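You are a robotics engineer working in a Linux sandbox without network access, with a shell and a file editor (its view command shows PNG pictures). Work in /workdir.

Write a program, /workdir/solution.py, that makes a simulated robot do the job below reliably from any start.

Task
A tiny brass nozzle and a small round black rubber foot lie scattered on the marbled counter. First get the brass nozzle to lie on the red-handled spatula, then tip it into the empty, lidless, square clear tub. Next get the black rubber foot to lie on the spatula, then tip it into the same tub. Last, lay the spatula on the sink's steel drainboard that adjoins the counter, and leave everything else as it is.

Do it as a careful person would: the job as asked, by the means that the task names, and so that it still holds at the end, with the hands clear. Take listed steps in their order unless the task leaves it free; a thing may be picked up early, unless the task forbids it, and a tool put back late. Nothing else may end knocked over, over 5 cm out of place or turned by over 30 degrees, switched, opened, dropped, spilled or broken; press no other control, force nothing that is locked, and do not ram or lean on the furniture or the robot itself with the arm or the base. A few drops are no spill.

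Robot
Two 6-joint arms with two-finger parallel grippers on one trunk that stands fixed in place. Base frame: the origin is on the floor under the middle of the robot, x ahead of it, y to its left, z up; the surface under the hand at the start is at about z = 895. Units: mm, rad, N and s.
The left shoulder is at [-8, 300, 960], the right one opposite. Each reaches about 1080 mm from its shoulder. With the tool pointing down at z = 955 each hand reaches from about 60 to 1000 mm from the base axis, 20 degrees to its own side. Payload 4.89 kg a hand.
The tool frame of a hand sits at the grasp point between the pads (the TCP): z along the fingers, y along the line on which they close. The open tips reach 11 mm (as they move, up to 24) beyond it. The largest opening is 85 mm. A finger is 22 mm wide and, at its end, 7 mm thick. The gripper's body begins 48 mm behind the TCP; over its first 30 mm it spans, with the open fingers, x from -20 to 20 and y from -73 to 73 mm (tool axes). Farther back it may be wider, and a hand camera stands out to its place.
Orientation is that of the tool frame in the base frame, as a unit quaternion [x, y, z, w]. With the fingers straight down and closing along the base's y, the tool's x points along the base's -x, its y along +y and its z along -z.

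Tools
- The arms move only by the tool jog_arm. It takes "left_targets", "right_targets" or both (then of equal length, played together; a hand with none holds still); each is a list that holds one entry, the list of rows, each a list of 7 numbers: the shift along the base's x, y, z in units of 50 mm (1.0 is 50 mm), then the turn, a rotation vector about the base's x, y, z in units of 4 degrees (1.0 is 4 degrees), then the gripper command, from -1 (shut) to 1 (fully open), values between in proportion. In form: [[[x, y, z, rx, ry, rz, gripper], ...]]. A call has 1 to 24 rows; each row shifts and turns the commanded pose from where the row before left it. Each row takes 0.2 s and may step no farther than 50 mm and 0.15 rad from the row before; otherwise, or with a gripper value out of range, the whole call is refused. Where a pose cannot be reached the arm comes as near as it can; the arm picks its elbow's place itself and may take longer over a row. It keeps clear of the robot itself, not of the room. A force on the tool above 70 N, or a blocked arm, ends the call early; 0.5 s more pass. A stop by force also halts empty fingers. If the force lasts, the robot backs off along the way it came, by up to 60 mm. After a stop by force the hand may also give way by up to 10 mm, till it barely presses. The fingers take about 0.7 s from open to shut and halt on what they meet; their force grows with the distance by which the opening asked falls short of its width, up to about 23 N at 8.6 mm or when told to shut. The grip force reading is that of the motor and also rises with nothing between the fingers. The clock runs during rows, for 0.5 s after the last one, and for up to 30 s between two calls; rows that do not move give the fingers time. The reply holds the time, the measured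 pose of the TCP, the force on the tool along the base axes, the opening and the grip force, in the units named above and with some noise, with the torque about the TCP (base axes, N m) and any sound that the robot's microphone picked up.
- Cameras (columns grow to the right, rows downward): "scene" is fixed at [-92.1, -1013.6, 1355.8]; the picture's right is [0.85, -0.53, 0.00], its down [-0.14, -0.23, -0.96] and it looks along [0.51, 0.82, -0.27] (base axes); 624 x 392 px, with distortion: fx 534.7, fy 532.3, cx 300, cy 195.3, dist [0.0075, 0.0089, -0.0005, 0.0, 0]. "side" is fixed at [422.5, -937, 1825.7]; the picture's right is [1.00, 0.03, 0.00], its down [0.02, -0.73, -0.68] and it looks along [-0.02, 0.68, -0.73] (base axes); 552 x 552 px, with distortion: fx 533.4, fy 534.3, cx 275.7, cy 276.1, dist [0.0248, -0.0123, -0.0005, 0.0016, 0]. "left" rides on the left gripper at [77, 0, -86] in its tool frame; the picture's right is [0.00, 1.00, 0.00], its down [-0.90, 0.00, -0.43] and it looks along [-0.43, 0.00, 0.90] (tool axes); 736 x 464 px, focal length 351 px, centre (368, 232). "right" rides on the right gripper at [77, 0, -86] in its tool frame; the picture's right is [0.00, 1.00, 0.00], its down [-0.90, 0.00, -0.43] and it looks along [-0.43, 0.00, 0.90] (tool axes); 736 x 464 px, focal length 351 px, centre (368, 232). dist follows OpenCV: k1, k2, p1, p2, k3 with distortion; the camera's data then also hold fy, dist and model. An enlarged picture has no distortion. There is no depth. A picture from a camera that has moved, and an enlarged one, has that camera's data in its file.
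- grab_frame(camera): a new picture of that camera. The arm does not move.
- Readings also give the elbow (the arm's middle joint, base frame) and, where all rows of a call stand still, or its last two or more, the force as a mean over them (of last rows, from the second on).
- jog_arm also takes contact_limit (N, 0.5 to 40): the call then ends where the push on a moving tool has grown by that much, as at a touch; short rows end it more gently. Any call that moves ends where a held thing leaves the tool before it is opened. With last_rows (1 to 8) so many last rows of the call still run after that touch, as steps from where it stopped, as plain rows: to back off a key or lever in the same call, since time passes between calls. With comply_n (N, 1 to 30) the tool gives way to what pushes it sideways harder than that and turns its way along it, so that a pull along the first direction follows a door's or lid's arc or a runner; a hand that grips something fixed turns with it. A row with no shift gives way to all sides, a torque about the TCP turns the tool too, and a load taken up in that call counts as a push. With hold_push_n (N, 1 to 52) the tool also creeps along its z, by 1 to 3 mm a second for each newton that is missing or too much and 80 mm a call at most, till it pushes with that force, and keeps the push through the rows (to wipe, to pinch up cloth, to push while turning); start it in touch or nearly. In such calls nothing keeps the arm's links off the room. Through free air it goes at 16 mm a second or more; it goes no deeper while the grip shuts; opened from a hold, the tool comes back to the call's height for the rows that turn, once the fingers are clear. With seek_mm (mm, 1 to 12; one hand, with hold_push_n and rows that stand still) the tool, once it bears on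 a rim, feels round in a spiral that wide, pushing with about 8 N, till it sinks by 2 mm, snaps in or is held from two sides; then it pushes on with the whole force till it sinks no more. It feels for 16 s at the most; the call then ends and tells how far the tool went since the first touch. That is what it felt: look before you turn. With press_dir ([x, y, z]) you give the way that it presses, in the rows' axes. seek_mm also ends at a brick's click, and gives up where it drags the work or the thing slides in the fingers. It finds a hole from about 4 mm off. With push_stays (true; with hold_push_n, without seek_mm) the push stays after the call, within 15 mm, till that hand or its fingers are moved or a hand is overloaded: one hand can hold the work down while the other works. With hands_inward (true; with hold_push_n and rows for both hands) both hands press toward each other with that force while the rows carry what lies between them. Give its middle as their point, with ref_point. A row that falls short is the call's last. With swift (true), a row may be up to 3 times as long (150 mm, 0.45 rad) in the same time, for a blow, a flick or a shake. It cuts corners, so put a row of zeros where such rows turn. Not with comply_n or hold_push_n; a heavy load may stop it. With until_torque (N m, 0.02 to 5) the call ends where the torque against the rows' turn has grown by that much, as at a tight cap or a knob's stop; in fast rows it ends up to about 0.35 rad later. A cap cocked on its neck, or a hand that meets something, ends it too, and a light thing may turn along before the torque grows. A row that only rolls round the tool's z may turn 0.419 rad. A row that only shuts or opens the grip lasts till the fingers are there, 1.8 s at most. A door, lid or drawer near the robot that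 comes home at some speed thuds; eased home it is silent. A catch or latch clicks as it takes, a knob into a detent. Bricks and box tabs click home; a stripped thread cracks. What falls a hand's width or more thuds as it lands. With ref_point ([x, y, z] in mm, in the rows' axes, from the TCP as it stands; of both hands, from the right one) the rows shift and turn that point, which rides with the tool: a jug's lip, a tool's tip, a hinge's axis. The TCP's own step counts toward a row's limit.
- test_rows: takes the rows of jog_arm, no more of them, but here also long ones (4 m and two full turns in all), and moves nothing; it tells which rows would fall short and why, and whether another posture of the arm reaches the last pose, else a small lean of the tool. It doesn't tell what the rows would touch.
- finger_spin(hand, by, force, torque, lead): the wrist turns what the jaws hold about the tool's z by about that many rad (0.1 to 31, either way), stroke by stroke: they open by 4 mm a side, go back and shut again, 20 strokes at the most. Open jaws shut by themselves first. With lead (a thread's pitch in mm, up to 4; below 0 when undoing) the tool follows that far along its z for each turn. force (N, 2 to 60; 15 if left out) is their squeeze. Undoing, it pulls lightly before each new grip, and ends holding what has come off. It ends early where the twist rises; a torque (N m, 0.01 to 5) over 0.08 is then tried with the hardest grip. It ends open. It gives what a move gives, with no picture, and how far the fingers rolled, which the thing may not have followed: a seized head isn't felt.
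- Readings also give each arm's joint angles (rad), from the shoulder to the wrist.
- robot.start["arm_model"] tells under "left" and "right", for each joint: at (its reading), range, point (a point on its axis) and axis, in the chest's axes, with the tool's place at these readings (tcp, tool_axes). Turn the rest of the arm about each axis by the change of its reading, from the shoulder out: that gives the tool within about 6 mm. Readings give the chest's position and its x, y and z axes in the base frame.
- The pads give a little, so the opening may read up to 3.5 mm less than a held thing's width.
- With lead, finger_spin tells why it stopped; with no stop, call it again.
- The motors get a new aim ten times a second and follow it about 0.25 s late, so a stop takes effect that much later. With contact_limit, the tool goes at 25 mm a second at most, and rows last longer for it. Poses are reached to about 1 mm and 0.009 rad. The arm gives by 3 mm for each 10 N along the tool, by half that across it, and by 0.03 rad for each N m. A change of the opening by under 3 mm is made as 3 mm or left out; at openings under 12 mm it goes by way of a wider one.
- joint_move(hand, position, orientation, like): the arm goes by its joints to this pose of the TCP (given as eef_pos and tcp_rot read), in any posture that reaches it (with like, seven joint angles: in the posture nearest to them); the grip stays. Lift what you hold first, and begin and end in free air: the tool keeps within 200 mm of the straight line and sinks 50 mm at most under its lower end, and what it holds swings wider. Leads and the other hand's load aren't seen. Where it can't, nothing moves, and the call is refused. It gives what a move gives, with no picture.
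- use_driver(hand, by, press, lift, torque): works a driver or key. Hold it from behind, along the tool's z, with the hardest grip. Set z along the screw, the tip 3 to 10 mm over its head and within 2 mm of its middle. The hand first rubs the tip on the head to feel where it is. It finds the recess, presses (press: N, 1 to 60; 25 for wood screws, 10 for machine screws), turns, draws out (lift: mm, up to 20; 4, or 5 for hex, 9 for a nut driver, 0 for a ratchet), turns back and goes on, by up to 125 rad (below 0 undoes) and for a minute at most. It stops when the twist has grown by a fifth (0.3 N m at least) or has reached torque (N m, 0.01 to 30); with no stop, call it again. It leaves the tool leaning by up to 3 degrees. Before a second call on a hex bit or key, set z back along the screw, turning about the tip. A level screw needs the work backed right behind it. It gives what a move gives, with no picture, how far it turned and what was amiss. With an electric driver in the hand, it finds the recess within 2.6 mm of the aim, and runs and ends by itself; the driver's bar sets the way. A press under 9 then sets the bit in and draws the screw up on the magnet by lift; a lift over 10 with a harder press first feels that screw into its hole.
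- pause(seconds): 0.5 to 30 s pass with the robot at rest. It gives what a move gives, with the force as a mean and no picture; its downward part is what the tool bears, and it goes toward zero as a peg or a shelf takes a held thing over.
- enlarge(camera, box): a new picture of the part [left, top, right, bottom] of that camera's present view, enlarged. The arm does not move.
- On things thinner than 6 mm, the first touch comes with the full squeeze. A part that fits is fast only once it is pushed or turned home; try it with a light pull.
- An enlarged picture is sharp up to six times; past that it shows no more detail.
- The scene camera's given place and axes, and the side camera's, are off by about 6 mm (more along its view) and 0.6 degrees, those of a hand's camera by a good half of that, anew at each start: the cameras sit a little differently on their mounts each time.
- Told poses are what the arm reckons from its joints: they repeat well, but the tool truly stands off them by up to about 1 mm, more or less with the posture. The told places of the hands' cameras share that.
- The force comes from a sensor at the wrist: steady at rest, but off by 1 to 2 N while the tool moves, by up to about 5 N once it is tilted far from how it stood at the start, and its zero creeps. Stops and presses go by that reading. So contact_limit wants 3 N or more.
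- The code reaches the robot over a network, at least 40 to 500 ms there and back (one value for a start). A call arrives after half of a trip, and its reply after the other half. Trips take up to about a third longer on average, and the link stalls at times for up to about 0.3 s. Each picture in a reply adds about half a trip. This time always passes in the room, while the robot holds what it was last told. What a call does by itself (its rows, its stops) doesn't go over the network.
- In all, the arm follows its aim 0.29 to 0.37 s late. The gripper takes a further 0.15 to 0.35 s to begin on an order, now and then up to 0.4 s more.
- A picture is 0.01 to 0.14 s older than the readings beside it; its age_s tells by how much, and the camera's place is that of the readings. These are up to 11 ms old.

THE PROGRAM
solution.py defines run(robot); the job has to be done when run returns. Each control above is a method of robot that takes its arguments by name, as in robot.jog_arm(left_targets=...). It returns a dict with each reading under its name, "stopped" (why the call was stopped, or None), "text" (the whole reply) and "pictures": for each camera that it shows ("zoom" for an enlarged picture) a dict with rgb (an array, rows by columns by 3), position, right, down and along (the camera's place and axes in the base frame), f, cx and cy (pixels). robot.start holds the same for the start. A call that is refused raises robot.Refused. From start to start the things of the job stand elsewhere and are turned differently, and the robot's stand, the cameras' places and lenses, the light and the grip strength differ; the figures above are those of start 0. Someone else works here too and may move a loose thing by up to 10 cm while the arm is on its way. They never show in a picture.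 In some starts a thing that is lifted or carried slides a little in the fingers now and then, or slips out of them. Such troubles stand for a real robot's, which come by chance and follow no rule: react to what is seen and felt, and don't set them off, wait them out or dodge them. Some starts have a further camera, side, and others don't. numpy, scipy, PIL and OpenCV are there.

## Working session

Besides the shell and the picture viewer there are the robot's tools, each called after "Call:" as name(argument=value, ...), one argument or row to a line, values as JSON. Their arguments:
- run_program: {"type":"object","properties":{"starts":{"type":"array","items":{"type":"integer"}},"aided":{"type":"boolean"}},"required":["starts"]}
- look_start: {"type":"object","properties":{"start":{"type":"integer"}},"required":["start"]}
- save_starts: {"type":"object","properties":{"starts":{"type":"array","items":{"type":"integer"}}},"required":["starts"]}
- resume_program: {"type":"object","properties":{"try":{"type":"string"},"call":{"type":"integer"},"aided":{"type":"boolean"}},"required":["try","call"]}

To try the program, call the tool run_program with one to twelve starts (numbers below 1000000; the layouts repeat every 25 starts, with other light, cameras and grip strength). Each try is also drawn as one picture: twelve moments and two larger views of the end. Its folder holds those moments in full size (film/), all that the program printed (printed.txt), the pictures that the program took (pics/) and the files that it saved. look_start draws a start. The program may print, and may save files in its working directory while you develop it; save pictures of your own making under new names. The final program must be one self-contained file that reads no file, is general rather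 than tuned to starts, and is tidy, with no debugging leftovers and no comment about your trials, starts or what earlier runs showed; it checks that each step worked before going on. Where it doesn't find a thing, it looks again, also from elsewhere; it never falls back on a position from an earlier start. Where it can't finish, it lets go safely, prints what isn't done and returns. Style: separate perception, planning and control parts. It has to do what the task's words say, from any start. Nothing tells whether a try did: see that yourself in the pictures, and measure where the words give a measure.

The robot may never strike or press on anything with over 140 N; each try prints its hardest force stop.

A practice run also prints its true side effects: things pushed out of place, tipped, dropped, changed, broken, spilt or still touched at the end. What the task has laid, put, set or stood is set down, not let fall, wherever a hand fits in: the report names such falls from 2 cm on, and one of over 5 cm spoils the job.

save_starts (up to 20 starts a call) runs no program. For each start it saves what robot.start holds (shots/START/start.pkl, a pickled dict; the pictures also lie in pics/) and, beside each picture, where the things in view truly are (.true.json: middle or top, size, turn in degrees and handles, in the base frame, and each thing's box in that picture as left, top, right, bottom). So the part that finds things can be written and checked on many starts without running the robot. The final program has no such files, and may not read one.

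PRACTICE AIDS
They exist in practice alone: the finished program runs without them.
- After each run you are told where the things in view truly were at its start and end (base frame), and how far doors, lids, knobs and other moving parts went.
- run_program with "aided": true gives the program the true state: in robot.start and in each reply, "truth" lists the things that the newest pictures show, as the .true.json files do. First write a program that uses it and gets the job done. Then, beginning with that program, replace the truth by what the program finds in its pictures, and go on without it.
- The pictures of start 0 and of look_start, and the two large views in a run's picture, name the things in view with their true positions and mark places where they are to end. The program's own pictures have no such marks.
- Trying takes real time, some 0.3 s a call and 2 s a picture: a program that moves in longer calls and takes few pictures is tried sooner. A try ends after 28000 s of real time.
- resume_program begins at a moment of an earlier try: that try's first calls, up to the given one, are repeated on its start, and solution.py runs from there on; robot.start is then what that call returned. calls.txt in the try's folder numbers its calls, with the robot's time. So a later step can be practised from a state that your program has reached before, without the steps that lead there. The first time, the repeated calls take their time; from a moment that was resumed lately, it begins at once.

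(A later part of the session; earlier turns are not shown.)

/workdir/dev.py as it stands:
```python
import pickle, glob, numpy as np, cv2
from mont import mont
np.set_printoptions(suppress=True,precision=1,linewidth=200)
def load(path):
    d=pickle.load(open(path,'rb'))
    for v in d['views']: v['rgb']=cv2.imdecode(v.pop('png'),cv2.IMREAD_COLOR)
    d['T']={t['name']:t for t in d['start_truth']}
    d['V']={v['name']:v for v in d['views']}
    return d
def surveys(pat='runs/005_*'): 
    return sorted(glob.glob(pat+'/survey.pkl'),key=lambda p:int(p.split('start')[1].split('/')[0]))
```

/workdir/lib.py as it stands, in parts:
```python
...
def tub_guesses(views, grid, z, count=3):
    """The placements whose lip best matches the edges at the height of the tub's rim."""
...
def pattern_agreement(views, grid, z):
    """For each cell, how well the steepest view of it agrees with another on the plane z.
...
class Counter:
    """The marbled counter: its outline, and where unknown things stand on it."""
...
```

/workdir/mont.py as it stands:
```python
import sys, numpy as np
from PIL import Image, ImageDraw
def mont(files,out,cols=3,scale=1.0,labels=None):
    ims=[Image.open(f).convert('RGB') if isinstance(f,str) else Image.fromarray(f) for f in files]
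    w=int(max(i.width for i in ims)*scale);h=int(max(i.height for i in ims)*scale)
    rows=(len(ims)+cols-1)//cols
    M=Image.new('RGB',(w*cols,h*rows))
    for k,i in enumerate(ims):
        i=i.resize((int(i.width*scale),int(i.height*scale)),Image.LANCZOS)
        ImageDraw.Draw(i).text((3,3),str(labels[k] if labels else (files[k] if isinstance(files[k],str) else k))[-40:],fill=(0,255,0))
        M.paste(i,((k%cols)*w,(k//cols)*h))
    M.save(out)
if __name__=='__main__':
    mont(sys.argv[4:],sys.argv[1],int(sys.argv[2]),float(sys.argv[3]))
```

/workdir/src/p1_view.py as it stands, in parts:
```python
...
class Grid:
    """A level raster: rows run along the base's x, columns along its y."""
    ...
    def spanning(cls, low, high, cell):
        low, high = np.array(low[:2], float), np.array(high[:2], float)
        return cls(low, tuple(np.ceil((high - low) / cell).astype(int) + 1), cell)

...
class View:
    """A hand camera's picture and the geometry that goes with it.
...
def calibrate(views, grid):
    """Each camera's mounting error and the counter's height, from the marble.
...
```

```bash
cd /workdir; cat runs/006_start25/printed.txt; cat runs/006_start25/calls.txt | cut -c1-200; ls runs/006_start25/film; cat geo.py; cat t_body.py
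```

```text
short right (370, -640, 1230) [ 386.5 -588.6 1232.4] stopped in row 10 (right hand): the arm was blocked (upper arm on something outside); the commanded pose is now the measured one
short left (300, 640, 1230) [ 320.6  596.2 1229.6] stopped in row 9 (left hand): the arm was blocked; the commanded pose is now the measured one
1 2.8 s jog_arm
2 2.9 s grab_frame
3 6.4 s jog_arm
4 6.5 s grab_frame
5 9.4 s jog_arm
6 9.5 s grab_frame
7 12.1 s jog_arm
8 15.3 s jog_arm
9 15.4 s grab_frame
10 18.0 s jog_arm
11 18.1 s grab_frame
12 21.3 s jog_arm
13 21.4 s grab_frame
14 25.5 s jog_arm
15 25.6 s grab_frame
16 28.1 s jog_arm
17 28.2 s grab_frame
18 30.6 s jog_arm
19 30.7 s grab_frame
20 33.9 s jog_arm
21 34.0 s grab_frame
22 37.4 s jog_arm
23 37.5 s grab_frame
00_0s.png
01_6s.png
02_6s.png
03_12s.png
04_18s.png
05_18s.png
06_26s.png
07_26s.png
08_31s.png
09_37s.png
10_37s.png
11_38s.png
import pickle, json, numpy as np, cv2
np.set_printoptions(suppress=True,precision=1)
def cam(s,c): return pickle.load(open(f'shots/{s}/start.pkl','rb'))['pictures'][c]
def proj(p,P):
    d=np.asarray(P,float)-p['position']; z=d@p['along']
    return np.stack([p['cx']+p['f']*(d@p['right'])/z,p['cy']+p.get('fy',p['f'])*(d@p['down'])/z],-1),z
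def ray(p,u,v): 
    d=p['along']+p['right']*(u-p['cx'])/p['f']+p['down']*(v-p['cy'])/p.get('fy',p['f']); return d/np.linalg.norm(d)
def hit(p,u,v,ax,val):
    d=ray(p,u,v); return p['position']+d*(val-p['position'][ax])/d[ax]
def load(path):
    j=json.load(open(path.replace('.png','.json'))); j={k:(np.array(v) if isinstance(v,list) else v) for k,v in j.items()}
    j['rgb']=cv2.imread(path)[:,:,::-1].copy(); return j
from geo import *
from mont import mont
from scipy.spatial.transform import Rotation as Rot
ims=[]
def draw(s,c,box,k=3):
    d=pickle.load(open(f'shots/{s}/start.pkl','rb')); p=d['pictures'][c]
    im=cv2.resize(p['rgb'],None,fx=k,fy=k,interpolation=cv2.INTER_CUBIC)
    def circ(P,r,col):
        uv,z=proj(p,P); cv2.circle(im,tuple((uv*k).astype(int)),max(1,int(r*p['f']/z*k)),col,1,cv2.LINE_AA)
    for h in('right',):
        t=np.array(d[h+'_eef_pos']); R=Rot.from_quat(d[h+'_tcp_rot']).as_matrix()
        for q,r in[((0,0,-110),45),((0,0,-170),45),((0,0,-255),50),((77,0,-86),22),((-42,0,-125),25),((0,45,-60),28),((0,-45,-60),28)]: circ(t+R@np.array(q),r,(0,255,0))
        m=d['arm_model'][h]; P=np.array(m['point'])+d['chest position']; A=np.array(m['axis'])
        circ(P[5],50,(255,255,0)); circ(P[5]-A[5]*-15,50,(255,0,0)); circ(P[4],55,(255,0,255))
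    for z in (1225,1250,1275,1300,1325):
        for x in (755,780): circ([x,-320,z],2,(255,0,0))
    circ([850,-320,1250],3,(0,0,255))
    ims.append(im[box[1]*k:box[3]*k,box[0]*k:box[2]*k])
draw(3,'scene',(420,0,624,200)); draw(4,'side',(352,60,552,260)); draw(4,'scene',(150,10,350,220)); draw(5,'scene',(270,20,500,210)); draw(2,'side',(30,60,230,310),2);draw(4,'side',(170,0,370,200))
mont(ims,'tmp/a.png',3,0.9)
```

View /workdir/runs/006_start25/film.png

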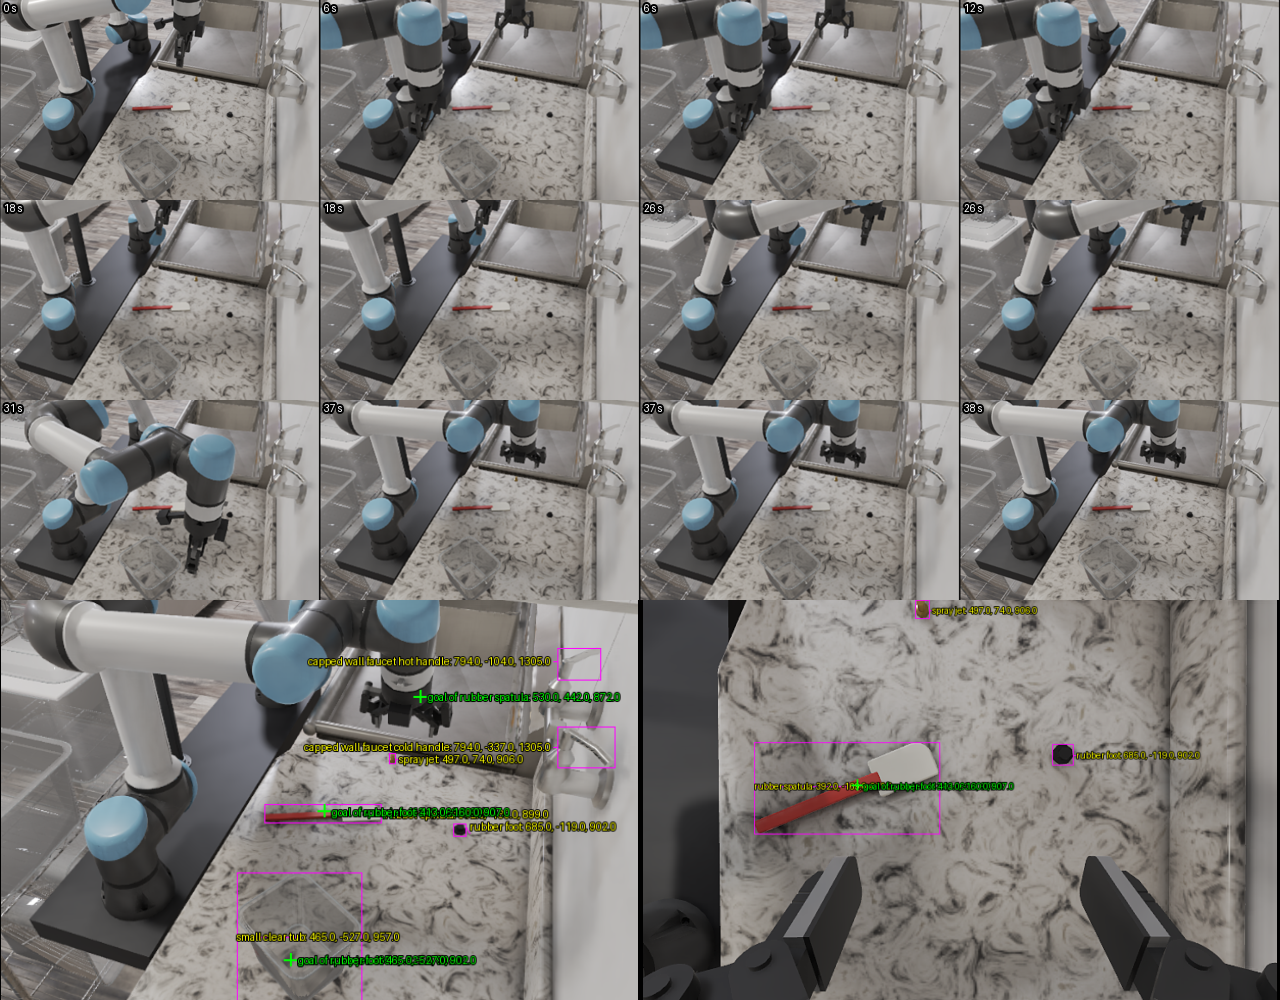

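```bash
cd /workdir; python3 mont.py tmp/a.png 2 1.0 runs/006_start25/film/00_0s.png runs/006_start25/film/01_6s.png runs/006_start25/film/03_12s.png runs/006_start25/film/04_18s.png; for s in 25 36 43 49 19 41; do cat runs/006_start$s/printed.txt; done; python3 - <<'E'
import pickle,numpy as np
np.set_printoptions(suppress=True,precision=3,linewidth=200)
d=pickle.load(open('shots/0/start.pkl','rb'))
for h in ('right','left'):
    print(h)
    for k,v in d['arm_model'][h].items(): print(k,np.array(v))
print([k for k in d])
E
```

```text
short right (370, -640, 1230) [ 386.5 -588.6 1232.4] stopped in row 10 (right hand): the arm was blocked (upper arm on something outside); the commanded pose is now the measured one
short left (300, 640, 1230) [ 320.6  596.2 1229.6] stopped in row 9 (left hand): the arm was blocked; the commanded pose is now the measured one
short right (370, -640, 1230) [ 375.  -577.3 1238.5] stopped in row 10 (right hand): the arm was blocked; the commanded pose is now the measured one
short left (300, 640, 1230) [ 322.1  593.6 1229.4] stopped in row 9 (left hand): the arm was blocked; the commanded pose is now the measured one
short right (370, -640, 1230) [ 387.2 -586.4 1230.2] stopped in row 11 (right hand): the arm was blocked (upper arm on something outside); the commanded pose is now the measured one
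short left (300, 640, 1230) [ 322.2  595.6 1230.2] stopped in row 9 (left hand): the arm was blocked (upper arm on something outside); the commanded pose is now the measured one
short right (370, -640, 1230) [ 397.9 -598.6 1229.8] stopped in row 7 (right hand): the arm was blocked; the commanded pose is now the measured one
short left (300, 640, 1230) [ 322.2  593.7 1230.4] stopped in row 9 (left hand): the arm was blocked (upper arm on something outside); the commanded pose is now the measured one
short right (370, -640, 1230) [ 367.9 -568.1 1241.3] stopped in row 13 (right hand): the arm was blocked (upper arm on something outside); the commanded pose is now the measured one
short left (300, 640, 1230) [ 321.4  593.5 1230.3] stopped in row 9 (left hand): the arm was blocked (upper arm on something outside); the commanded pose is now the measured one
short right (370, -640, 1230) [ 369.8 -569.3 1240. ] stopped in row 14 (right hand): the arm was blocked (upper arm on something outside); the commanded pose is now the measured one
short left (300, 640, 1230) [ 321.3  593.4 1230. ] stopped in row 9 (left hand): the arm was blocked; the commanded pose is now the measured one
right
at [ 0.236 -0.336  0.     1.379  1.043  1.571  0.236]
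range [[-2.967  2.967]
 [-1.658  1.955]
 [ 0.     0.   ]
 [ 0.035  2.862]
 [-1.152  4.765]
 [-2.967  2.967]
 [-3.054  3.054]]
point [[  60.  -420.     0. ]
 [  27.8 -285.8    0. ]
 [  27.8 -285.8    0. ]
 [ -77.7 -445.9  401.3]
 [ 251.7 -366.8  598.5]
 [ 222.  -243.3  598.5]
 [ 319.3 -220.   498.5]]
axis [[ 0.     0.     1.   ]
 [-0.234  0.972  0.   ]
 [ 0.     0.     0.   ]
 [-0.234  0.972  0.   ]
 [ 0.234 -0.972  0.   ]
 [-0.972 -0.234  0.   ]
 [ 0.    -0.001 -1.   ]]
slides [False False False False False False False]
tcp [ 319.2 -220.1  356.4]
tool_axes [[-1.     0.     0.   ]
 [ 0.     1.    -0.001]
 [ 0.    -0.001 -1.   ]]
left
at [ 0.514 -0.037  0.     1.181  1.143  1.571  0.513]
range [[-2.967  2.967]
 [-1.658  1.955]
 [ 0.     0.   ]
 [ 0.035  2.862]
 [-1.152  4.765]
 [-2.967  2.967]
 [-3.054  3.054]]
point [[ 60.  420.    0. ]
 [ -7.8 299.8   0. ]
 [ -7.8 299.8   0. ]
 [ 42.9 421.6 424.7]
 [353.8 246.1 586.8]
 [291.3 135.5 586.8]
 [378.3  86.4 486.7]]
axis [[ 0.     0.    -1.   ]
 [ 0.492  0.871  0.   ]
 [ 0.     0.     0.   ]
 [ 0.492  0.871  0.   ]
 [-0.492 -0.871  0.   ]
 [ 0.871 -0.492 -0.001]
 [ 0.001 -0.     1.   ]]
slides [False False False False False False False]
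tcp [378.2  86.5 344.7]
tool_axes [[-1.     0.001  0.001]
 [ 0.001  1.     0.   ]
 [-0.001  0.    -1.   ]]
['stopped', 'text', 'clock', 'left_eef_pos', 'left_tcp_rot', 'left_ft_force', 'left_wrist_torque', 'left_gripper_width', 'left_gripper_force', 'left_joint angles', 'left_elbow', 'right_eef_pos', 'right_tcp_rot', 'right_ft_force', 'right_wrist_torque', 'right_gripper_width', 'right_gripper_force', 'right_joint angles', 'right_elbow', 'chest position', 'chest axes', 'pictures', 'arm_model']
```

View /workdir/tmp/a.png

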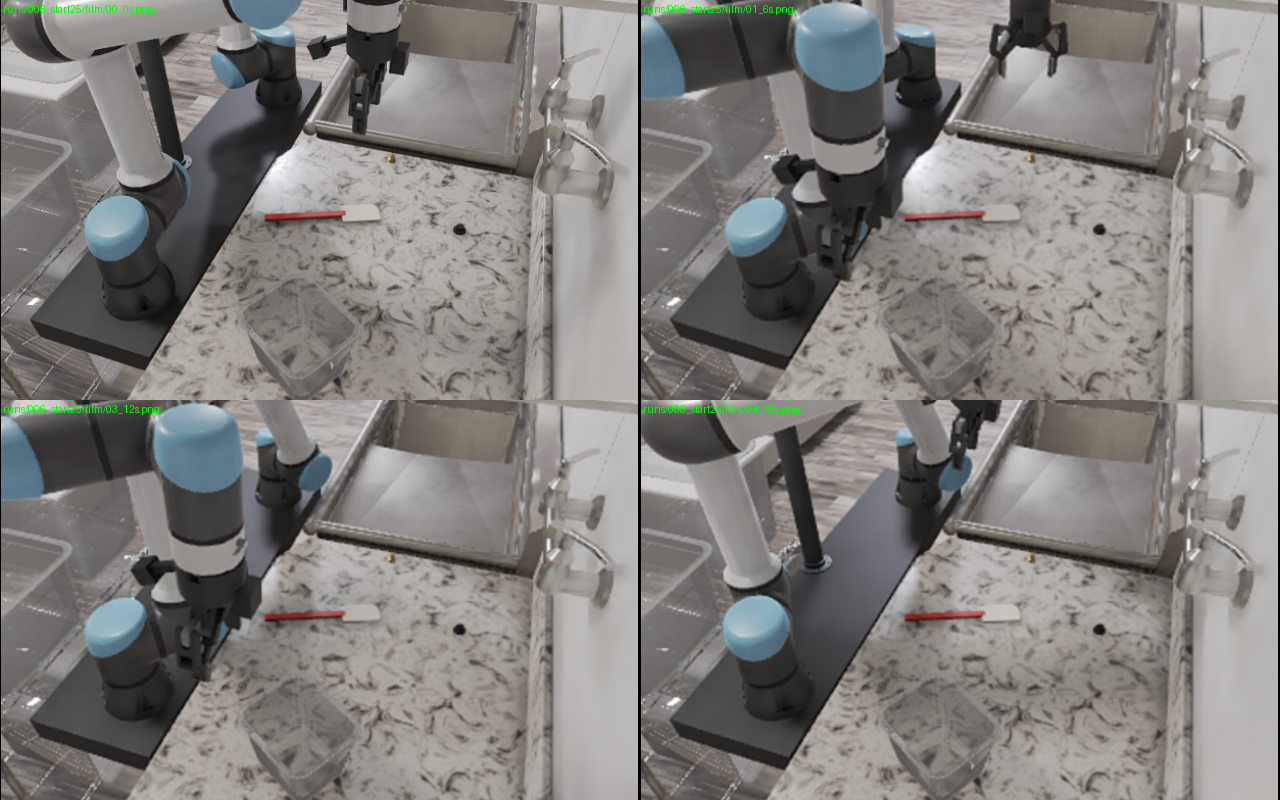

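```bash
cd /workdir; cat summ.py; python3 summ.py; python3 - <<'E'
import numpy as np
for p in [(386.5,-588.6),(375,-577.3),(387.2,-586.4),(397.9,-598.6),(367.9,-568.1),(369.8,-569.3),(322,-594),(320.6,-596.2)]:
    d=np.array(p)-[60,-420]; r=np.hypot(*d); print(p,round(r),np.degrees(np.arctan2(d[1],d[0])-np.arcsin(134/r)).round(1))
E
```

```text
import pickle, json, glob, sys
for s in sorted(int(p.split('/')[1]) for p in glob.glob('shots/*/start.pkl')):
    d=pickle.load(open(f'shots/{s}/start.pkl','rb'))
    T={}
    for f in glob.glob(f'shots/{s}/pics/*.true.json'):
        for x in json.load(open(f))['things']: T[x['name']]=x
    print(s,'L',d['left_eef_pos'],'R',d['right_eef_pos'],'chest',d['chest position'], list(d['pictures']), d['pictures']['right']['f'])
    for x in T.values(): print('     ',' '.join(str(v) for k,v in x.items() if k not in('box',)))
0 L [378.2, 86.2, 1304.7] R [319.1, -220.2, 1316.4] chest [-0.0, 0.1, 959.9] ['scene', 'right', 'left', 'side'] 351.3
      spray jet [497.0, 74.0, 906.0] [18.0, 18.0, 22.0] -58.0 0 [895.0, 917.0]
      rubber spatula [392.0, -169.0, 899.0] [255.0, 52.0, 9.0] 22.0 0 [895.0, 904.0]
      small clear tub [465.0, -527.0, 957.0] [164.0, 140.0, 125.0] -31.0 0 [895.0, 1020.0]
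      rubber foot [685.0, -119.0, 902.0] [28.0, 28.0, 14.0] -106.0 0 [895.0, 909.0]
      clean side drainboard [530.0, 442.0, 872.0] [420.0, 505.0] 180.0
1 L [388.2, 0.6, 1256.1] R [401.6, -391.4, 1251.9] chest [0.0, 0.0, 960.0] ['scene', 'right', 'left', 'side'] 351.3
      spray jet [450.0, -222.0, 906.0] [18.0, 18.0, 22.0] 102.0 0 [895.0, 917.0]
      rubber spatula [391.0, -479.0, 899.0] [255.0, 52.0, 9.0] 99.0 0 [895.0, 904.0]
      small clear tub [596.0, -407.0, 957.0] [164.0, 140.0, 125.0] -140.0 0 [895.0, 1020.0]
      rubber foot [618.0, -214.0, 902.0] [28.0, 28.0, 14.0] 29.0 0 [895.0, 909.0]
      clean side drainboard [530.0, 392.0, 872.0] [420.0, 505.0] -180.0
      capped wall faucet cold handle [794.0, -387.0, 1305.0] [[810.0, -405.0, 1310.0]] turns [0.0, 0.0, -1.0] [780.0, -370.0, 1300.0] 0.0 [0.0, 90.0]
      capped wall faucet hot handle [794.0, -153.0, 1305.0] [[810.0, -135.0, 1310.0]] turns [0.0, 0.0, 1.0] [780.0, -170.0, 1300.0] 0.0 [0.0, 90.0]
2 L [382.4, 66.7, 1291.6] R [413.7, -232.2, 1286.6] chest [0.0, 0.0, 960.1] ['scene', 'right', 'left', 'side'] 351.3
      spray jet [374.0, -95.0, 906.0] [18.0, 18.0, 22.0] 80.0 0 [895.0, 917.0]
      rubber spatula [555.0, -141.0, 899.0] [255.0, 52.0, 9.0] -136.0 0 [895.0, 904.0]
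      small clear tub [618.0, -397.0, 957.0] [164.0, 140.0, 125.0] 21.0 0 [895.0, 1020.0]
      rubber foot [708.0, -139.0, 902.0] [28.0, 28.0, 14.0] -131.0 0 [895.0, 909.0]
      clean side drainboard [530.0, 442.0, 872.0] [420.0, 505.0] 180.0
      capped wall faucet cold handle [794.0, -337.0, 1305.0] [[810.0, -355.0, 1310.0]] turns [0.0, 0.0, -1.0] [780.0, -320.0, 1300.0] 0.0 [0.0, 90.0]
      capped wall faucet hot handle [794.0, -104.0, 1305.0] [[810.0, -85.0, 1310.0]] turns [0.0, 0.0, 1.0] [780.0, -120.0, 1300.0] 0.0 [0.0, 90.0]
3 L [368.7, 121.0, 1268.9] R [452.7, -330.6, 1255.9] chest [-0.2, 0.1, 959.9] ['scene', 'right', 'left', 'side'] 351.3
      spray jet [453.0, -30.0, 906.0] [18.0, 18.0, 22.0] -133.0 0 [895.0, 917.0]
      rubber spatula [650.0, -239.0, 899.0] [255.0, 52.0, 9.0] -29.0 0 [895.0, 904.0]
      small clear tub [478.0, -459.0, 957.0] [164.0, 140.0, 125.0] -51.0 0 [895.0, 1020.0]
      rubber foot [536.0, 45.0, 902.0] [28.0, 28.0, 14.0] -53.0 0 [895.0, 909.0]
      clean side drainboard [530.0, 442.0, 872.0] [420.0, 505.0] -180.0
      capped wall faucet cold handle [794.0, -337.0, 1305.0] [[810.0, -355.0, 1310.0]] turns [0.0, 0.0, -1.0] [780.0, -320.0, 1300.0] 0.0 [0.0, 90.0]
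      capped wall faucet hot handle [794.0, -103.0, 1305.0] [[810.0, -85.0, 1310.0]] turns [0.0, 0.0, 1.0] [780.0, -120.0, 1300.0] 0.0 [0.0, 90.0]
4 L [460.5, 114.0, 1210.3] R [390.7, -269.0, 1289.1] chest [-0.0, -0.1, 960.0] ['scene', 'right', 'left', 'side'] 351.3
      spray jet [517.0, -128.0, 906.0] [18.0, 18.0, 22.0] 123.0 0 [895.0, 917.0]
      rubber spatula [637.0, -64.0, 899.0] [255.0, 52.0, 9.0] -74.0 0 [895.0, 904.0]
      small clear tub [665.0, -432.0, 957.0] [164.0, 140.0, 125.0] -129.0 0 [895.0, 1020.0]
      rubber foot [304.0, -85.0, 902.0] [28.0, 28.0, 14.0] -51.0 0 [895.0, 909.0]
      clean side drainboard [530.0, 442.0, 872.0] [420.0, 505.0] -180.0
      capped wall faucet hot handle [794.0, -103.0, 1305.0] [[810.0, -85.0, 1310.0]] turns [0.0, 0.0, 1.0] [780.0, -120.0, 1300.0] 0.0 [0.0, 90.0]
      capped wall faucet cold handle [794.0, -337.0, 1305.0] [[810.0, -355.0, 1310.0]] turns [0.0, 0.0, -1.0] [780.0, -320.0, 1300.0] 0.0 [0.0, 90.0]
5 L [454.6, 134.6, 1237.4] R [460.9, -318.8, 1240.5] chest [0.0, 0.2, 960.0] ['scene', 'right', 'left', 'side'] 351.3
      spray jet [433.0, -145.0, 906.0] [18.0, 18.0, 22.0] 55.0 0 [895.0, 917.0]
      rubber spatula [319.0, -139.0, 899.0] [255.0, 52.0, 9.0] 86.0 0 [895.0, 904.0]
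      small clear tub [586.0, -431.0, 957.0] [164.0, 140.0, 125.0] -163.0 0 [895.0, 1020.0]
      rubber foot [466.0, 44.0, 902.0] [28.0, 28.0, 14.0] 86.0 0 [895.0, 909.0]
      clean side drainboard [530.0, 442.0, 872.0] [420.0, 505.0] -180.0
      capped wall faucet cold handle [794.0, -337.0, 1305.0] [[810.0, -355.0, 1310.0]] turns [0.0, 0.0, -1.0] [780.0, -320.0, 1300.0] 0.0 [0.0, 90.0]
      capped wall faucet hot handle [794.0, -103.0, 1305.0] [[810.0, -85.0, 1310.0]] turns [0.0, 0.0, 1.0] [780.0, -120.0, 1300.0] 0.0 [0.0, 90.0]
6 L [377.2, 89.7, 1248.2] R [458.4, -323.2, 1243.9] chest [-0.2, -0.2, 960.0] ['scene', 'right', 'left', 'side'] 351.3
      spray jet [445.0, -14.0, 906.0] [18.0, 18.0, 22.0] -161.0 0 [895.0, 917.0]
      rubber spatula [329.0, -162.0, 899.0] [255.0, 52.0, 9.0] -12.0 0 [895.0, 904.0]
      small clear tub [695.0, -447.0, 957.0] [164.0, 140.0, 125.0] -43.0 0 [895.0, 1020.0]
      rubber foot [544.0, -125.0, 902.0] [28.0, 28.0, 14.0] -151.0 0 [895.0, 909.0]
      clean side drainboard [530.0, 442.0, 872.0] [420.0, 505.0] -180.0
      capped wall faucet cold handle [794.0, -337.0, 1305.0] [[810.0, -355.0, 1310.0]] turns [0.0, 0.0, -1.0] [780.0, -320.0, 1300.0] 0.0 [0.0, 90.0]
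      capped wall faucet hot handle [794.0, -103.0, 1305.0] [[810.0, -85.0, 1310.0]] turns [0.0, 0.0, 1.0] [780.0, -120.0, 1300.0] 0.0 [0.0, 90.0]
7 L [371.3, 113.4, 1279.7] R [366.7, -127.1, 1313.2] chest [0.0, 0.1, 960.1] ['scene', 'right', 'left', 'side'] 351.3
      spray jet [399.0, 40.0, 906.0] [18.0, 18.0, 22.0] 154.0 0 [895.0, 917.0]
      rubber spatula [298.0, -155.0, 899.0] [255.0, 52.0, 9.0] -98.0 0 [895.0, 904.0]
      small clear tub [478.0, -102.0, 957.0] [164.0, 140.0, 125.0] 39.0 0 [895.0, 1020.0]
      rubber foot [647.0, -33.0, 902.0] [28.0, 28.0, 14.0] 112.0 0 [895.0, 909.0]
      clean side drainboard [530.0, 442.0, 872.0] [420.0, 505.0] 180.0
      capped wall faucet hot handle [794.0, -104.0, 1305.0] [[810.0, -85.0, 1310.0]] turns [0.0, 0.0, 1.0] [780.0, -120.0, 1300.0] 0.0 [0.0, 90.0]
8 L [386.1, 37.7, 1211.3] R [424.3, -366.3, 1271.8] chest [0.1, -0.1, 960.0] ['scene', 'right', 'left', 'side'] 351.3
      spray jet [539.0, -1.0, 906.0] [18.0, 18.0, 22.0] -168.0 0 [895.0, 917.0]
      rubber spatula [553.0, -283.0, 899.0] [255.0, 52.0, 9.0] 177.0 0 [895.0, 904.0]
      small clear tub [493.0, -502.0, 957.0] [164.0, 140.0, 125.0] 133.0 0 [895.0, 1020.0]
      rubber foot [451.0, -184.0, 902.0] [28.0, 28.0, 14.0] -59.0 0 [895.0, 909.0]
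      clean side drainboard [530.0, 442.0, 872.0] [420.0, 505.0] -180.0
      capped wall faucet cold handle [794.0, -337.0, 1305.0] [[810.0, -355.0, 1310.0]] turns [0.0, 0.0, -1.0] [780.0, -320.0, 1300.0] 0.0 [0.0, 90.0]
      capped wall faucet hot handle [794.0, -103.0, 1305.0] [[810.0, -85.0, 1310.0]] turns [0.0, 0.0, 1.0] [780.0, -120.0, 1300.0] 0.0 [0.0, 90.0]
9 L [451.3, 147.7, 1244.5] R [414.2, -231.3, 1254.0] chest [-0.1, -0.0, 959.8] ['scene', 'right', 'left', 'side'] 351.3
      spray jet [329.0, -171.0, 906.0] [18.0, 18.0, 22.0] -91.0 0 [895.0, 917.0]
      rubber spatula [438.0, -100.0, 899.0] [255.0, 52.0, 9.0] -3.0 0 [895.0, 904.0]
      small clear tub [570.0, -320.0, 957.0] [164.0, 140.0, 125.0] 45.0 0 [895.0, 1020.0]
      rubber foot [596.0, 7.0, 902.0] [28.0, 28.0, 14.0] -127.0 0 [895.0, 909.0]
      clean side drainboard [530.0, 442.0, 872.0] [420.0, 505.0] 180.0
      capped wall faucet cold handle [794.0, -337.0, 1305.0] [[810.0, -355.0, 1310.0]] turns [0.0, 0.0, -1.0] [780.0, -320.0, 1300.0] 0.0 [0.0, 90.0]
      capped wall faucet hot handle [794.0, -104.0, 1305.0] [[810.0, -85.0, 1310.0]] turns [0.0, 0.0, 1.0] [780.0, -120.0, 1300.0] 0.0 [0.0, 90.0]
10 L [464.3, 97.5, 1211.0] R [390.0, -270.0, 1288.4] chest [-0.0, 0.2, 960.0] ['scene', 'right', 'left', 'side'] 351.3
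      spray jet [503.0, -234.0, 906.0] [18.0, 18.0, 22.0] -103.0 0 [895.0, 917.0]
      rubber spatula [374.0, -265.0, 899.0] [255.0, 52.0, 9.0] 60.0 0 [895.0, 904.0]
      small clear tub [708.0, -331.0, 957.0] [164.0, 140.0, 125.0] 156.0 0 [895.0, 1020.0]
      rubber foot [705.0, -190.0, 902.0] [28.0, 28.0, 14.0] 34.0 0 [895.0, 909.0]
      clean side drainboard [530.0, 392.0, 872.0] [420.0, 505.0] 180.0
      capped wall faucet hot handle [794.0, -154.0, 1305.0] [[810.0, -135.0, 1310.0]] turns [0.0, 0.0, 1.0] [780.0, -170.0, 1300.0] 0.0 [0.0, 90.0]
      capped wall faucet cold handle [794.0, -387.0, 1305.0] [[810.0, -405.0, 1310.0]] turns [0.0, 0.0, -1.0] [780.0, -370.0, 1300.0] 0.0 [0.0, 90.0]
11 L [382.7, 64.7, 1211.1] R [328.6, -206.0, 1332.4] chest [0.0, -0.1, 960.0] ['scene', 'right', 'left', 'side'] 351.3
      spray jet [393.0, -8.0, 906.0] [18.0, 18.0, 22.0] 157.0 0 [895.0, 917.0]
      rubber spatula [343.0, -257.0, 899.0] [255.0, 52.0, 9.0] -177.0 0 [895.0, 904.0]
      small clear tub [741.0, -325.0, 957.0] [164.0, 140.0, 125.0] 112.0 0 [895.0, 1020.0]
      rubber foot [705.0, -21.0, 902.0] [28.0, 28.0, 14.0] 7.0 0 [895.0, 909.0]
      clean side drainboard [530.0, 392.0, 872.0] [420.0, 505.0] 180.0
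12 L [382.6, 66.1, 1233.7] R [407.4, -242.8, 1272.1] chest [-0.1, 0.1, 960.1] ['scene', 'right', 'left', 'side'] 351.3
      spray jet [388.0, -169.0, 906.0] [18.0, 18.0, 22.0] 6.0 0 [895.0, 917.0]
      rubber spatula [440.0, -339.0, 899.0] [255.0, 52.0, 9.0] 19.0 0 [895.0, 904.0]
      small clear tub [695.0, -300.0, 957.0] [164.0, 140.0, 125.0] -148.0 0 [895.0, 1020.0]
      rubber foot [706.0, -69.0, 902.0] [28.0, 28.0, 14.0] 99.0 0 [895.0, 909.0]
      clean side drainboard [530.0, 442.0, 872.0] [420.0, 505.0] 180.0
      capped wall faucet cold handle [794.0, -337.0, 1305.0] [[810.0, -355.0, 1310.0]] turns [0.0, 0.0, -1.0] [780.0, -320.0, 1300.0] 0.0 [0.0, 90.0]
      capped wall faucet hot handle [794.0, -104.0, 1305.0] [[810.0, -85.0, 1310.0]] turns [0.0, 0.0, 1.0] [780.0, -120.0, 1300.0] 0.0 [0.0, 90.0]
13 L [370.3, 117.3, 1264.6] R [336.3, -193.3, 1312.8] chest [-0.0, -0.2, 960.1] ['scene', 'right', 'left', 'side'] 351.3
      spray jet [348.0, -83.0, 906.0] [18.0, 18.0, 22.0] -46.0 0 [895.0, 917.0]
      rubber spatula [316.0, -198.0, 899.0] [255.0, 52.0, 9.0] 15.0 0 [895.0, 904.0]
      small clear tub [613.0, -171.0, 957.0] [164.0, 140.0, 125.0] -56.0 0 [895.0, 1020.0]
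      rubber foot [463.0, -105.0, 902.0] [28.0, 28.0, 14.0] -38.0 0 [895.0, 909.0]
      clean side drainboard [530.0, 442.0, 872.0] [420.0, 505.0] 180.0
14 L [383.6, 58.0, 1290.5] R [453.4, -329.0, 1249.8] chest [0.1, -0.1, 959.9] ['scene', 'right', 'left', 'side'] 351.3
      spray jet [510.0, -175.0, 906.0] [18.0, 18.0, 22.0] -141.0 0 [895.0, 917.0]
      rubber spatula [364.0, -354.0, 899.0] [255.0, 52.0, 9.0] -68.0 0 [895.0, 904.0]
      small clear tub [647.0, -483.0, 957.0] [164.0, 140.0, 125.0] 29.0 0 [895.0, 1020.0]
      rubber foot [671.0, 43.0, 902.0] [28.0, 28.0, 14.0] 49.0 0 [895.0, 909.0]
      clean side drainboard [530.0, 442.0, 872.0] [420.0, 505.0] -180.0
      capped wall faucet cold handle [794.0, -337.0, 1305.0] [[810.0, -355.0, 1310.0]] turns [0.0, 0.0, -1.0] [780.0, -320.0, 1300.0] 0.0 [0.0, 90.0]
      capped wall faucet hot handle [794.0, -103.0, 1305.0] [[810.0, -85.0, 1310.0]] turns [0.0, 0.0, 1.0] [780.0, -120.0, 1300.0] 0.0 [0.0, 90.0]
15 L [387.6, 21.7, 1283.6] R [444.4, -342.9, 1258.5] chest [-0.1, -0.0, 959.8] ['scene', 'right', 'left', 'side'] 351.3
      spray jet [469.0, -116.0, 906.0] [18.0, 18.0, 22.0] -145.0 0 [895.0, 917.0]
      rubber spatula [447.0, -280.0, 899.0] [255.0, 52.0, 9.0] 1.0 0 [895.0, 904.0]
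      small clear tub [490.0, -524.0, 957.0] [164.0, 140.0, 125.0] -12.0 0 [895.0, 1020.0]
      rubber foot [570.0, -183.0, 902.0] [28.0, 28.0, 14.0] 172.0 0 [895.0, 909.0]
      clean side drainboard [530.0, 442.0, 872.0] [420.0, 505.0] -180.0
      capped wall faucet cold handle [794.0, -337.0, 1305.0] [[810.0, -355.0, 1310.0]] turns [0.0, 0.0, -1.0] [780.0, -320.0, 1300.0] 0.0 [0.0, 90.0]
      capped wall faucet hot handle [794.0, -103.0, 1305.0] [[810.0, -85.0, 1310.0]] turns [0.0, 0.0, 1.0] [780.0, -120.0, 1300.0] 0.0 [0.0, 90.0]
16 L [334.0, 196.7, 1318.0] R [361.0, -143.9, 1307.2] chest [-0.2, 0.1, 960.0] ['scene', 'right', 'left', 'side'] 351.3
      spray jet [495.0, -33.0, 906.0] [18.0, 18.0, 22.0] 122.0 0 [895.0, 917.0]
      rubber spatula [532.0, 80.0, 899.0] [255.0, 52.0, 9.0] -10.0 0 [895.0, 904.0]
      small clear tub [470.0, -280.0, 957.0] [164.0, 140.0, 125.0] -75.0 0 [895.0, 1020.0]
      rubber foot [700.0, -15.0, 902.0] [28.0, 28.0, 14.0] -166.0 0 [895.0, 909.0]
      clean side drainboard [530.0, 442.0, 872.0] [420.0, 505.0] -180.0
      capped wall faucet hot handle [794.0, -103.0, 1305.0] [[810.0, -85.0, 1310.0]] turns [0.0, 0.0, 1.0] [780.0, -120.0, 1300.0] 0.0 [0.0, 90.0]
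17 L [377.5, 89.9, 1292.6] R [430.6, -359.3, 1254.6] chest [0.1, 0.1, 960.0] ['scene', 'right', 'left', 'side'] 351.3
      spray jet [277.0, 13.0, 906.0] [18.0, 18.0, 22.0] -87.0 0 [895.0, 917.0]
      rubber spatula [419.0, -326.0, 899.0] [255.0, 52.0, 9.0] 152.0 0 [895.0, 904.0]
      small clear tub [707.0, -324.0, 957.0] [164.0, 140.0, 125.0] -7.0 0 [895.0, 1020.0]
      rubber foot [396.0, -126.0, 902.0] [28.0, 28.0, 14.0] 101.0 0 [895.0, 909.0]
      clean side drainboard [530.0, 392.0, 872.0] [420.0, 505.0] -180.0
      capped wall faucet cold handle [794.0, -387.0, 1305.0] [[810.0, -405.0, 1310.0]] turns [0.0, 0.0, -1.0] [780.0, -370.0, 1300.0] 0.0 [0.0, 90.0]
      capped wall faucet hot handle [794.0, -153.0, 1305.0] [[810.0, -135.0, 1310.0]] turns [0.0, 0.0, 1.0] [780.0, -170.0, 1300.0] 0.0 [0.0, 90.0]
18 L [364.8, 134.1, 1284.7] R [324.7, -212.1, 1324.3] chest [-0.2, -0.0, 960.0] ['scene', 'right', 'left', 'side'] 351.3
      spray jet [458.0, -200.0, 906.0] [18.0, 18.0, 22.0] 67.0 0 [895.0, 917.0]
      rubber spatula [548.0, -316.0, 899.0] [255.0, 52.0, 9.0] 28.0 0 [895.0, 904.0]
      small clear tub [734.0, -63.0, 957.0] [164.0, 140.0, 125.0] 94.0 0 [895.0, 1020.0]
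      rubber foot [415.0, -54.0, 902.0] [28.0, 28.0, 14.0] -1.0 0 [895.0, 909.0]
      clean side drainboard [530.0, 492.0, 872.0] [420.0, 505.0] 180.0
19 L [368.5, 120.0, 1296.4] R [357.9, -149.0, 1304.2] chest [-0.0, -0.1, 960.1] ['scene', 'right', 'left', 'side'] 351.3
      spray jet [346.0, -223.0, 906.0] [18.0, 18.0, 22.0] 117.0 0 [895.0, 917.0]
      rubber spatula [315.0, 8.0, 899.0] [255.0, 52.0, 9.0] -117.0 0 [895.0, 904.0]
      small clear tub [578.0, -303.0, 957.0] [164.0, 140.0, 125.0] -63.0 0 [895.0, 1020.0]
      rubber foot [660.0, 69.0, 902.0] [28.0, 28.0, 14.0] -147.0 0 [895.0, 909.0]
      clean side drainboard [530.0, 442.0, 872.0] [420.0, 505.0] -180.0
      capped wall faucet hot handle [794.0, -103.0, 1305.0] [[810.0, -85.0, 1310.0]] turns [0.0, 0.0, 1.0] [780.0, -120.0, 1300.0] 0.0 [0.0, 90.0]
20 L [376.1, 95.9, 1243.5] R [486.7, -278.3, 1254.7] chest [0.2, -0.0, 960.0] ['scene', 'right', 'left', 'side'] 351.3
      spray jet [363.0, -89.0, 906.0] [18.0, 18.0, 22.0] -9.0 0 [895.0, 917.0]
      rubber spatula [517.0, 22.0, 899.0] [255.0, 52.0, 9.0] 175.0 0 [895.0, 904.0]
      small clear tub [691.0, -342.0, 957.0] [164.0, 140.0, 125.0] -165.0 0 [895.0, 1020.0]
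      rubber foot [548.0, -210.0, 902.0] [28.0, 28.0, 14.0] -25.0 0 [895.0, 909.0]
      clean side drainboard [530.0, 392.0, 872.0] [420.0, 505.0] 180.0
      capped wall faucet cold handle [794.0, -387.0, 1305.0] [[810.0, -405.0, 1310.0]] turns [0.0, 0.0, -1.0] [780.0, -370.0, 1300.0] 0.0 [0.0, 90.0]
      capped wall faucet hot handle [794.0, -154.0, 1305.0] [[810.0, -135.0, 1310.0]] turns [0.0, 0.0, 1.0] [780.0, -170.0, 1300.0] 0.0 [0.0, 90.0]
21 L [449.8, 150.0, 1210.7] R [410.4, -238.0, 1266.6] chest [0.1, 0.2, 959.8] ['scene', 'right', 'left', 'side'] 351.3
      spray jet [407.0, -90.0, 906.0] [18.0, 18.0, 22.0] -136.0 0 [895.0, 917.0]
      rubber spatula [578.0, -122.0, 899.0] [255.0, 52.0, 9.0] 30.0 0 [895.0, 904.0]
      small clear tub [486.0, -480.0, 957.0] [164.0, 140.0, 125.0] -16.0 0 [895.0, 1020.0]
      rubber foot [597.0, 66.0, 902.0] [28.0, 28.0, 14.0] -29.0 0 [895.0, 909.0]
      clean side drainboard [530.0, 442.0, 872.0] [420.0, 505.0] 180.0
      capped wall faucet cold handle [794.0, -337.0, 1305.0] [[810.0, -355.0, 1310.0]] turns [0.0, 0.0, -1.0] [780.0, -320.0, 1300.0] 0.0 [0.0, 90.0]
      capped wall faucet hot handle [794.0, -104.0, 1305.0] [[810.0, -85.0, 1310.0]] turns [0.0, 0.0, 1.0] [780.0, -120.0, 1300.0] 0.0 [0.0, 90.0]
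22 L [361.6, 141.6, 1322.2] R [441.5, -172.6, 1243.0] chest [-0.0, 0.1, 960.1] ['scene', 'right', 'left', 'side'] 351.3
      spray jet [411.0, -118.0, 906.0] [18.0, 18.0, 22.0] -95.0 0 [895.0, 917.0]
      rubber spatula [643.0, -26.0, 899.0] [255.0, 52.0, 9.0] 68.0 0 [895.0, 904.0]
      small clear tub [706.0, -328.0, 957.0] [164.0, 140.0, 125.0] 91.0 0 [895.0, 1020.0]
      rubber foot [655.0, -205.0, 902.0] [28.0, 28.0, 14.0] -18.0 0 [895.0, 909.0]
      clean side drainboard [530.0, 442.0, 872.0] [420.0, 505.0] 180.0
      capped wall faucet hot handle [794.0, -104.0, 1305.0] [[810.0, -85.0, 1310.0]] turns [0.0, 0.0, 1.0] [780.0, -120.0, 1300.0] 0.0 [0.0, 90.0]
      capped wall faucet cold handle [794.0, -337.0, 1305.0] [[810.0, -355.0, 1310.0]] turns [0.0, 0.0, -1.0] [780.0, -320.0, 1300.0] 0.0 [0.0, 90.0]
23 L [372.4, 109.9, 1266.1] R [378.3, -286.3, 1301.7] chest [-0.1, 0.1, 959.8] ['scene', 'right', 'left', 'side'] 351.3
      spray jet [539.0, -254.0, 906.0] [18.0, 18.0, 22.0] -129.0 0 [895.0, 917.0]
      rubber spatula [415.0, -119.0, 899.0] [255.0, 52.0, 9.0] 91.0 0 [895.0, 904.0]
      small clear tub [530.0, -513.0, 957.0] [164.0, 140.0, 125.0] 61.0 0 [895.0, 1020.0]
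      rubber foot [694.0, 24.0, 902.0] [28.0, 28.0, 14.0] 71.0 0 [895.0, 909.0]
      clean side drainboard [530.0, 442.0, 872.0] [420.0, 505.0] -180.0
      capped wall faucet cold handle [794.0, -337.0, 1305.0] [[810.0, -355.0, 1310.0]] turns [0.0, 0.0, -1.0] [780.0, -320.0, 1300.0] 0.0 [0.0, 90.0]
24 L [378.8, 85.3, 1296.2] R [442.5, -343.7, 1236.5] chest [-0.0, 0.1, 960.0] ['scene', 'right', 'left', 'side'] 351.3
      spray jet [270.0, -147.0, 906.0] [18.0, 18.0, 22.0] -65.0 0 [895.0, 917.0]
      rubber spatula [753.0, -199.0, 899.0] [255.0, 52.0, 9.0] -115.0 0 [895.0, 904.0]
      small clear tub [567.0, -346.0, 957.0] [164.0, 140.0, 125.0] 76.0 0 [895.0, 1020.0]
      rubber foot [554.0, -105.0, 902.0] [28.0, 28.0, 14.0] -141.0 0 [895.0, 909.0]
      clean side drainboard [530.0, 442.0, 872.0] [420.0, 505.0] -180.0
      capped wall faucet cold handle [794.0, -337.0, 1305.0] [[810.0, -355.0, 1310.0]] turns [0.0, 0.0, -1.0] [780.0, -320.0, 1300.0] 0.0 [0.0, 90.0]
      capped wall faucet hot handle [794.0, -103.0, 1305.0] [[810.0, -85.0, 1310.0]] turns [0.0, 0.0, 1.0] [780.0, -120.0, 1300.0] 0.0 [0.0, 90.0]
(386.5, -588.6) 367 -48.7
(375, -577.3) 352 -48.9
(387.2, -586.4) 367 -48.4
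(397.9, -598.6) 382 -48.4
(367.9, -568.1) 342 -48.8
(369.8, -569.3) 344 -48.7
(322, -594) 315 -58.8
(320.6, -596.2) 315 -59.3
```

```bash
cd /workdir; cat src/p0_head.py src/p1_view.py src/p2_find.py src/p3_counter.py > lib.py; cat > t_counter.py <<'E'
import sys,time
from dev import *
from lib import *
ims=[];labs=[]
for path in surveys('runs/006_*'):
    d=load(path); t0=time.time()
    views=[View(v,v['hand'],v['tcp'][1],np.zeros(6)) for v in d['views']]
    grid=Grid.spanning([150,-850],[950,350],2.0)
    mounts,z=calibrate(views,grid); t1=time.time()
    R=[v for v in views if v.side=='right']
    g=tub_guesses(R,grid,z,3)
    T=d['T']
    tub=g[0]
    c=Counter(R,grid,z,tub); t2=time.time()
    print(path.split('/')[1],'z',round(z,1),np.round(mounts['right'][:3],1),np.round(np.degrees(mounts['right'][3:]),2),np.round(mounts['left'][:3],1),np.round(np.degrees(mounts['left'][3:]),2),'tub',tub.place,T['small clear tub']['centre'],'front',c.front,'back',c.back,'left',c.left,T.get('clean side drainboard',{}).get('centre'),round(t1-t0,1),round(t2-t1,1))
    ag=pattern_agreement(R,grid,z)
    im=np.dstack([np.clip(ag*255,0,255)]*3).astype(np.uint8)
    im[np.abs(c._inside)<3]=(0,255,0); im[np.abs(c._to_clutter)<3]=(255,0,0)
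    ims.append(im[::-1,::-1].copy()); labs.append(path.split('/')[1])
mont(ims,'tmp/a.png',3,0.85,labs)
E
python3 t_counter.py; cat mont.py
```

```text
006_start19 z 896.4 [-0.1  2.1 -0.6] [0.2 0.  0. ] [ 1.6 -2.4 -6.4] [ 0.1 -0.1  0.4] tub [ 578.  -302.   896.4] [578.0, -303.0, 957.0] front 214.0 back 836.0 left 104.0 None 4.5 2.7
006_start25 z 893.2 [-1.6 -4.4  6.9] [-0.1 -0.2  0. ] [-2.9  0.7  3.4] [ 0.1  0.2 -0.2] tub [ 464.  -528.   893.2] [465.0, -527.0, 957.0] front 214.0 back 838.0 left 100.0 None 4.5 3.2
006_start36 z 894.9 [ 1.9  1.2 -0.9] [-0.3  0.2 -0.1] [ 0.8  0.6 -1.2] [-0.   0.1  0.4] tub [ 742.  -328.   894.9] [741.0, -325.0, 957.0] front 216.0 back 834.0 left 56.0 None 4.5 3.4
006_start41 z 895.7 [-3.9 -0.3 -2.3] [-0.5 -0.2 -0.2] [ 1.9 -5.5  1.7] [-0.2  0.4  0. ] tub [ 468.  -280.   895.7] [470.0, -280.0, 957.0] front 214.0 back 838.0 left 104.0 None 4.7 3.5
006_start43 z 893.1 [-1.   0.3  1.1] [ 0.   0.1 -0.1] [-2.4 -0.2  8.7] [-0.2  0.5 -0.2] tub [734.  -64.  893.1] [734.0, -63.0, 957.0] front 216.0 back 836.0 left 144.0 None 4.9 2.9
006_start49 z 893.0 [-1.  -0.9  2.5] [-0.2 -0.3 -0.2] [ 2.2 -0.4 -0.3] [ 0.  -0.2  0.3] tub [ 568. -346.  893.] [567.0, -346.0, 957.0] front 216.0 back 838.0 left 104.0 None 4.4 2.6
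import sys, numpy as np
from PIL import Image, ImageDraw
def mont(files,out,cols=3,scale=1.0,labels=None):
    ims=[Image.open(f).convert('RGB') if isinstance(f,str) else Image.fromarray(f) for f in files]
    w=int(max(i.width for i in ims)*scale);h=int(max(i.height for i in ims)*scale)
    rows=(len(ims)+cols-1)//cols
    M=Image.new('RGB',(w*cols,h*rows))
    for k,i in enumerate(ims):
        i=i.resize((int(i.width*scale),int(i.height*scale)),Image.LANCZOS)
        ImageDraw.Draw(i).text((3,3),str(labels[k] if labels else (files[k] if isinstance(files[k],str) else k))[-40:],fill=(0,255,0))
        M.paste(i,((k%cols)*w,(k//cols)*h))
    M.save(out)
if __name__=='__main__':
    mont(sys.argv[4:],sys.argv[1],int(sys.argv[2]),float(sys.argv[3]))
```

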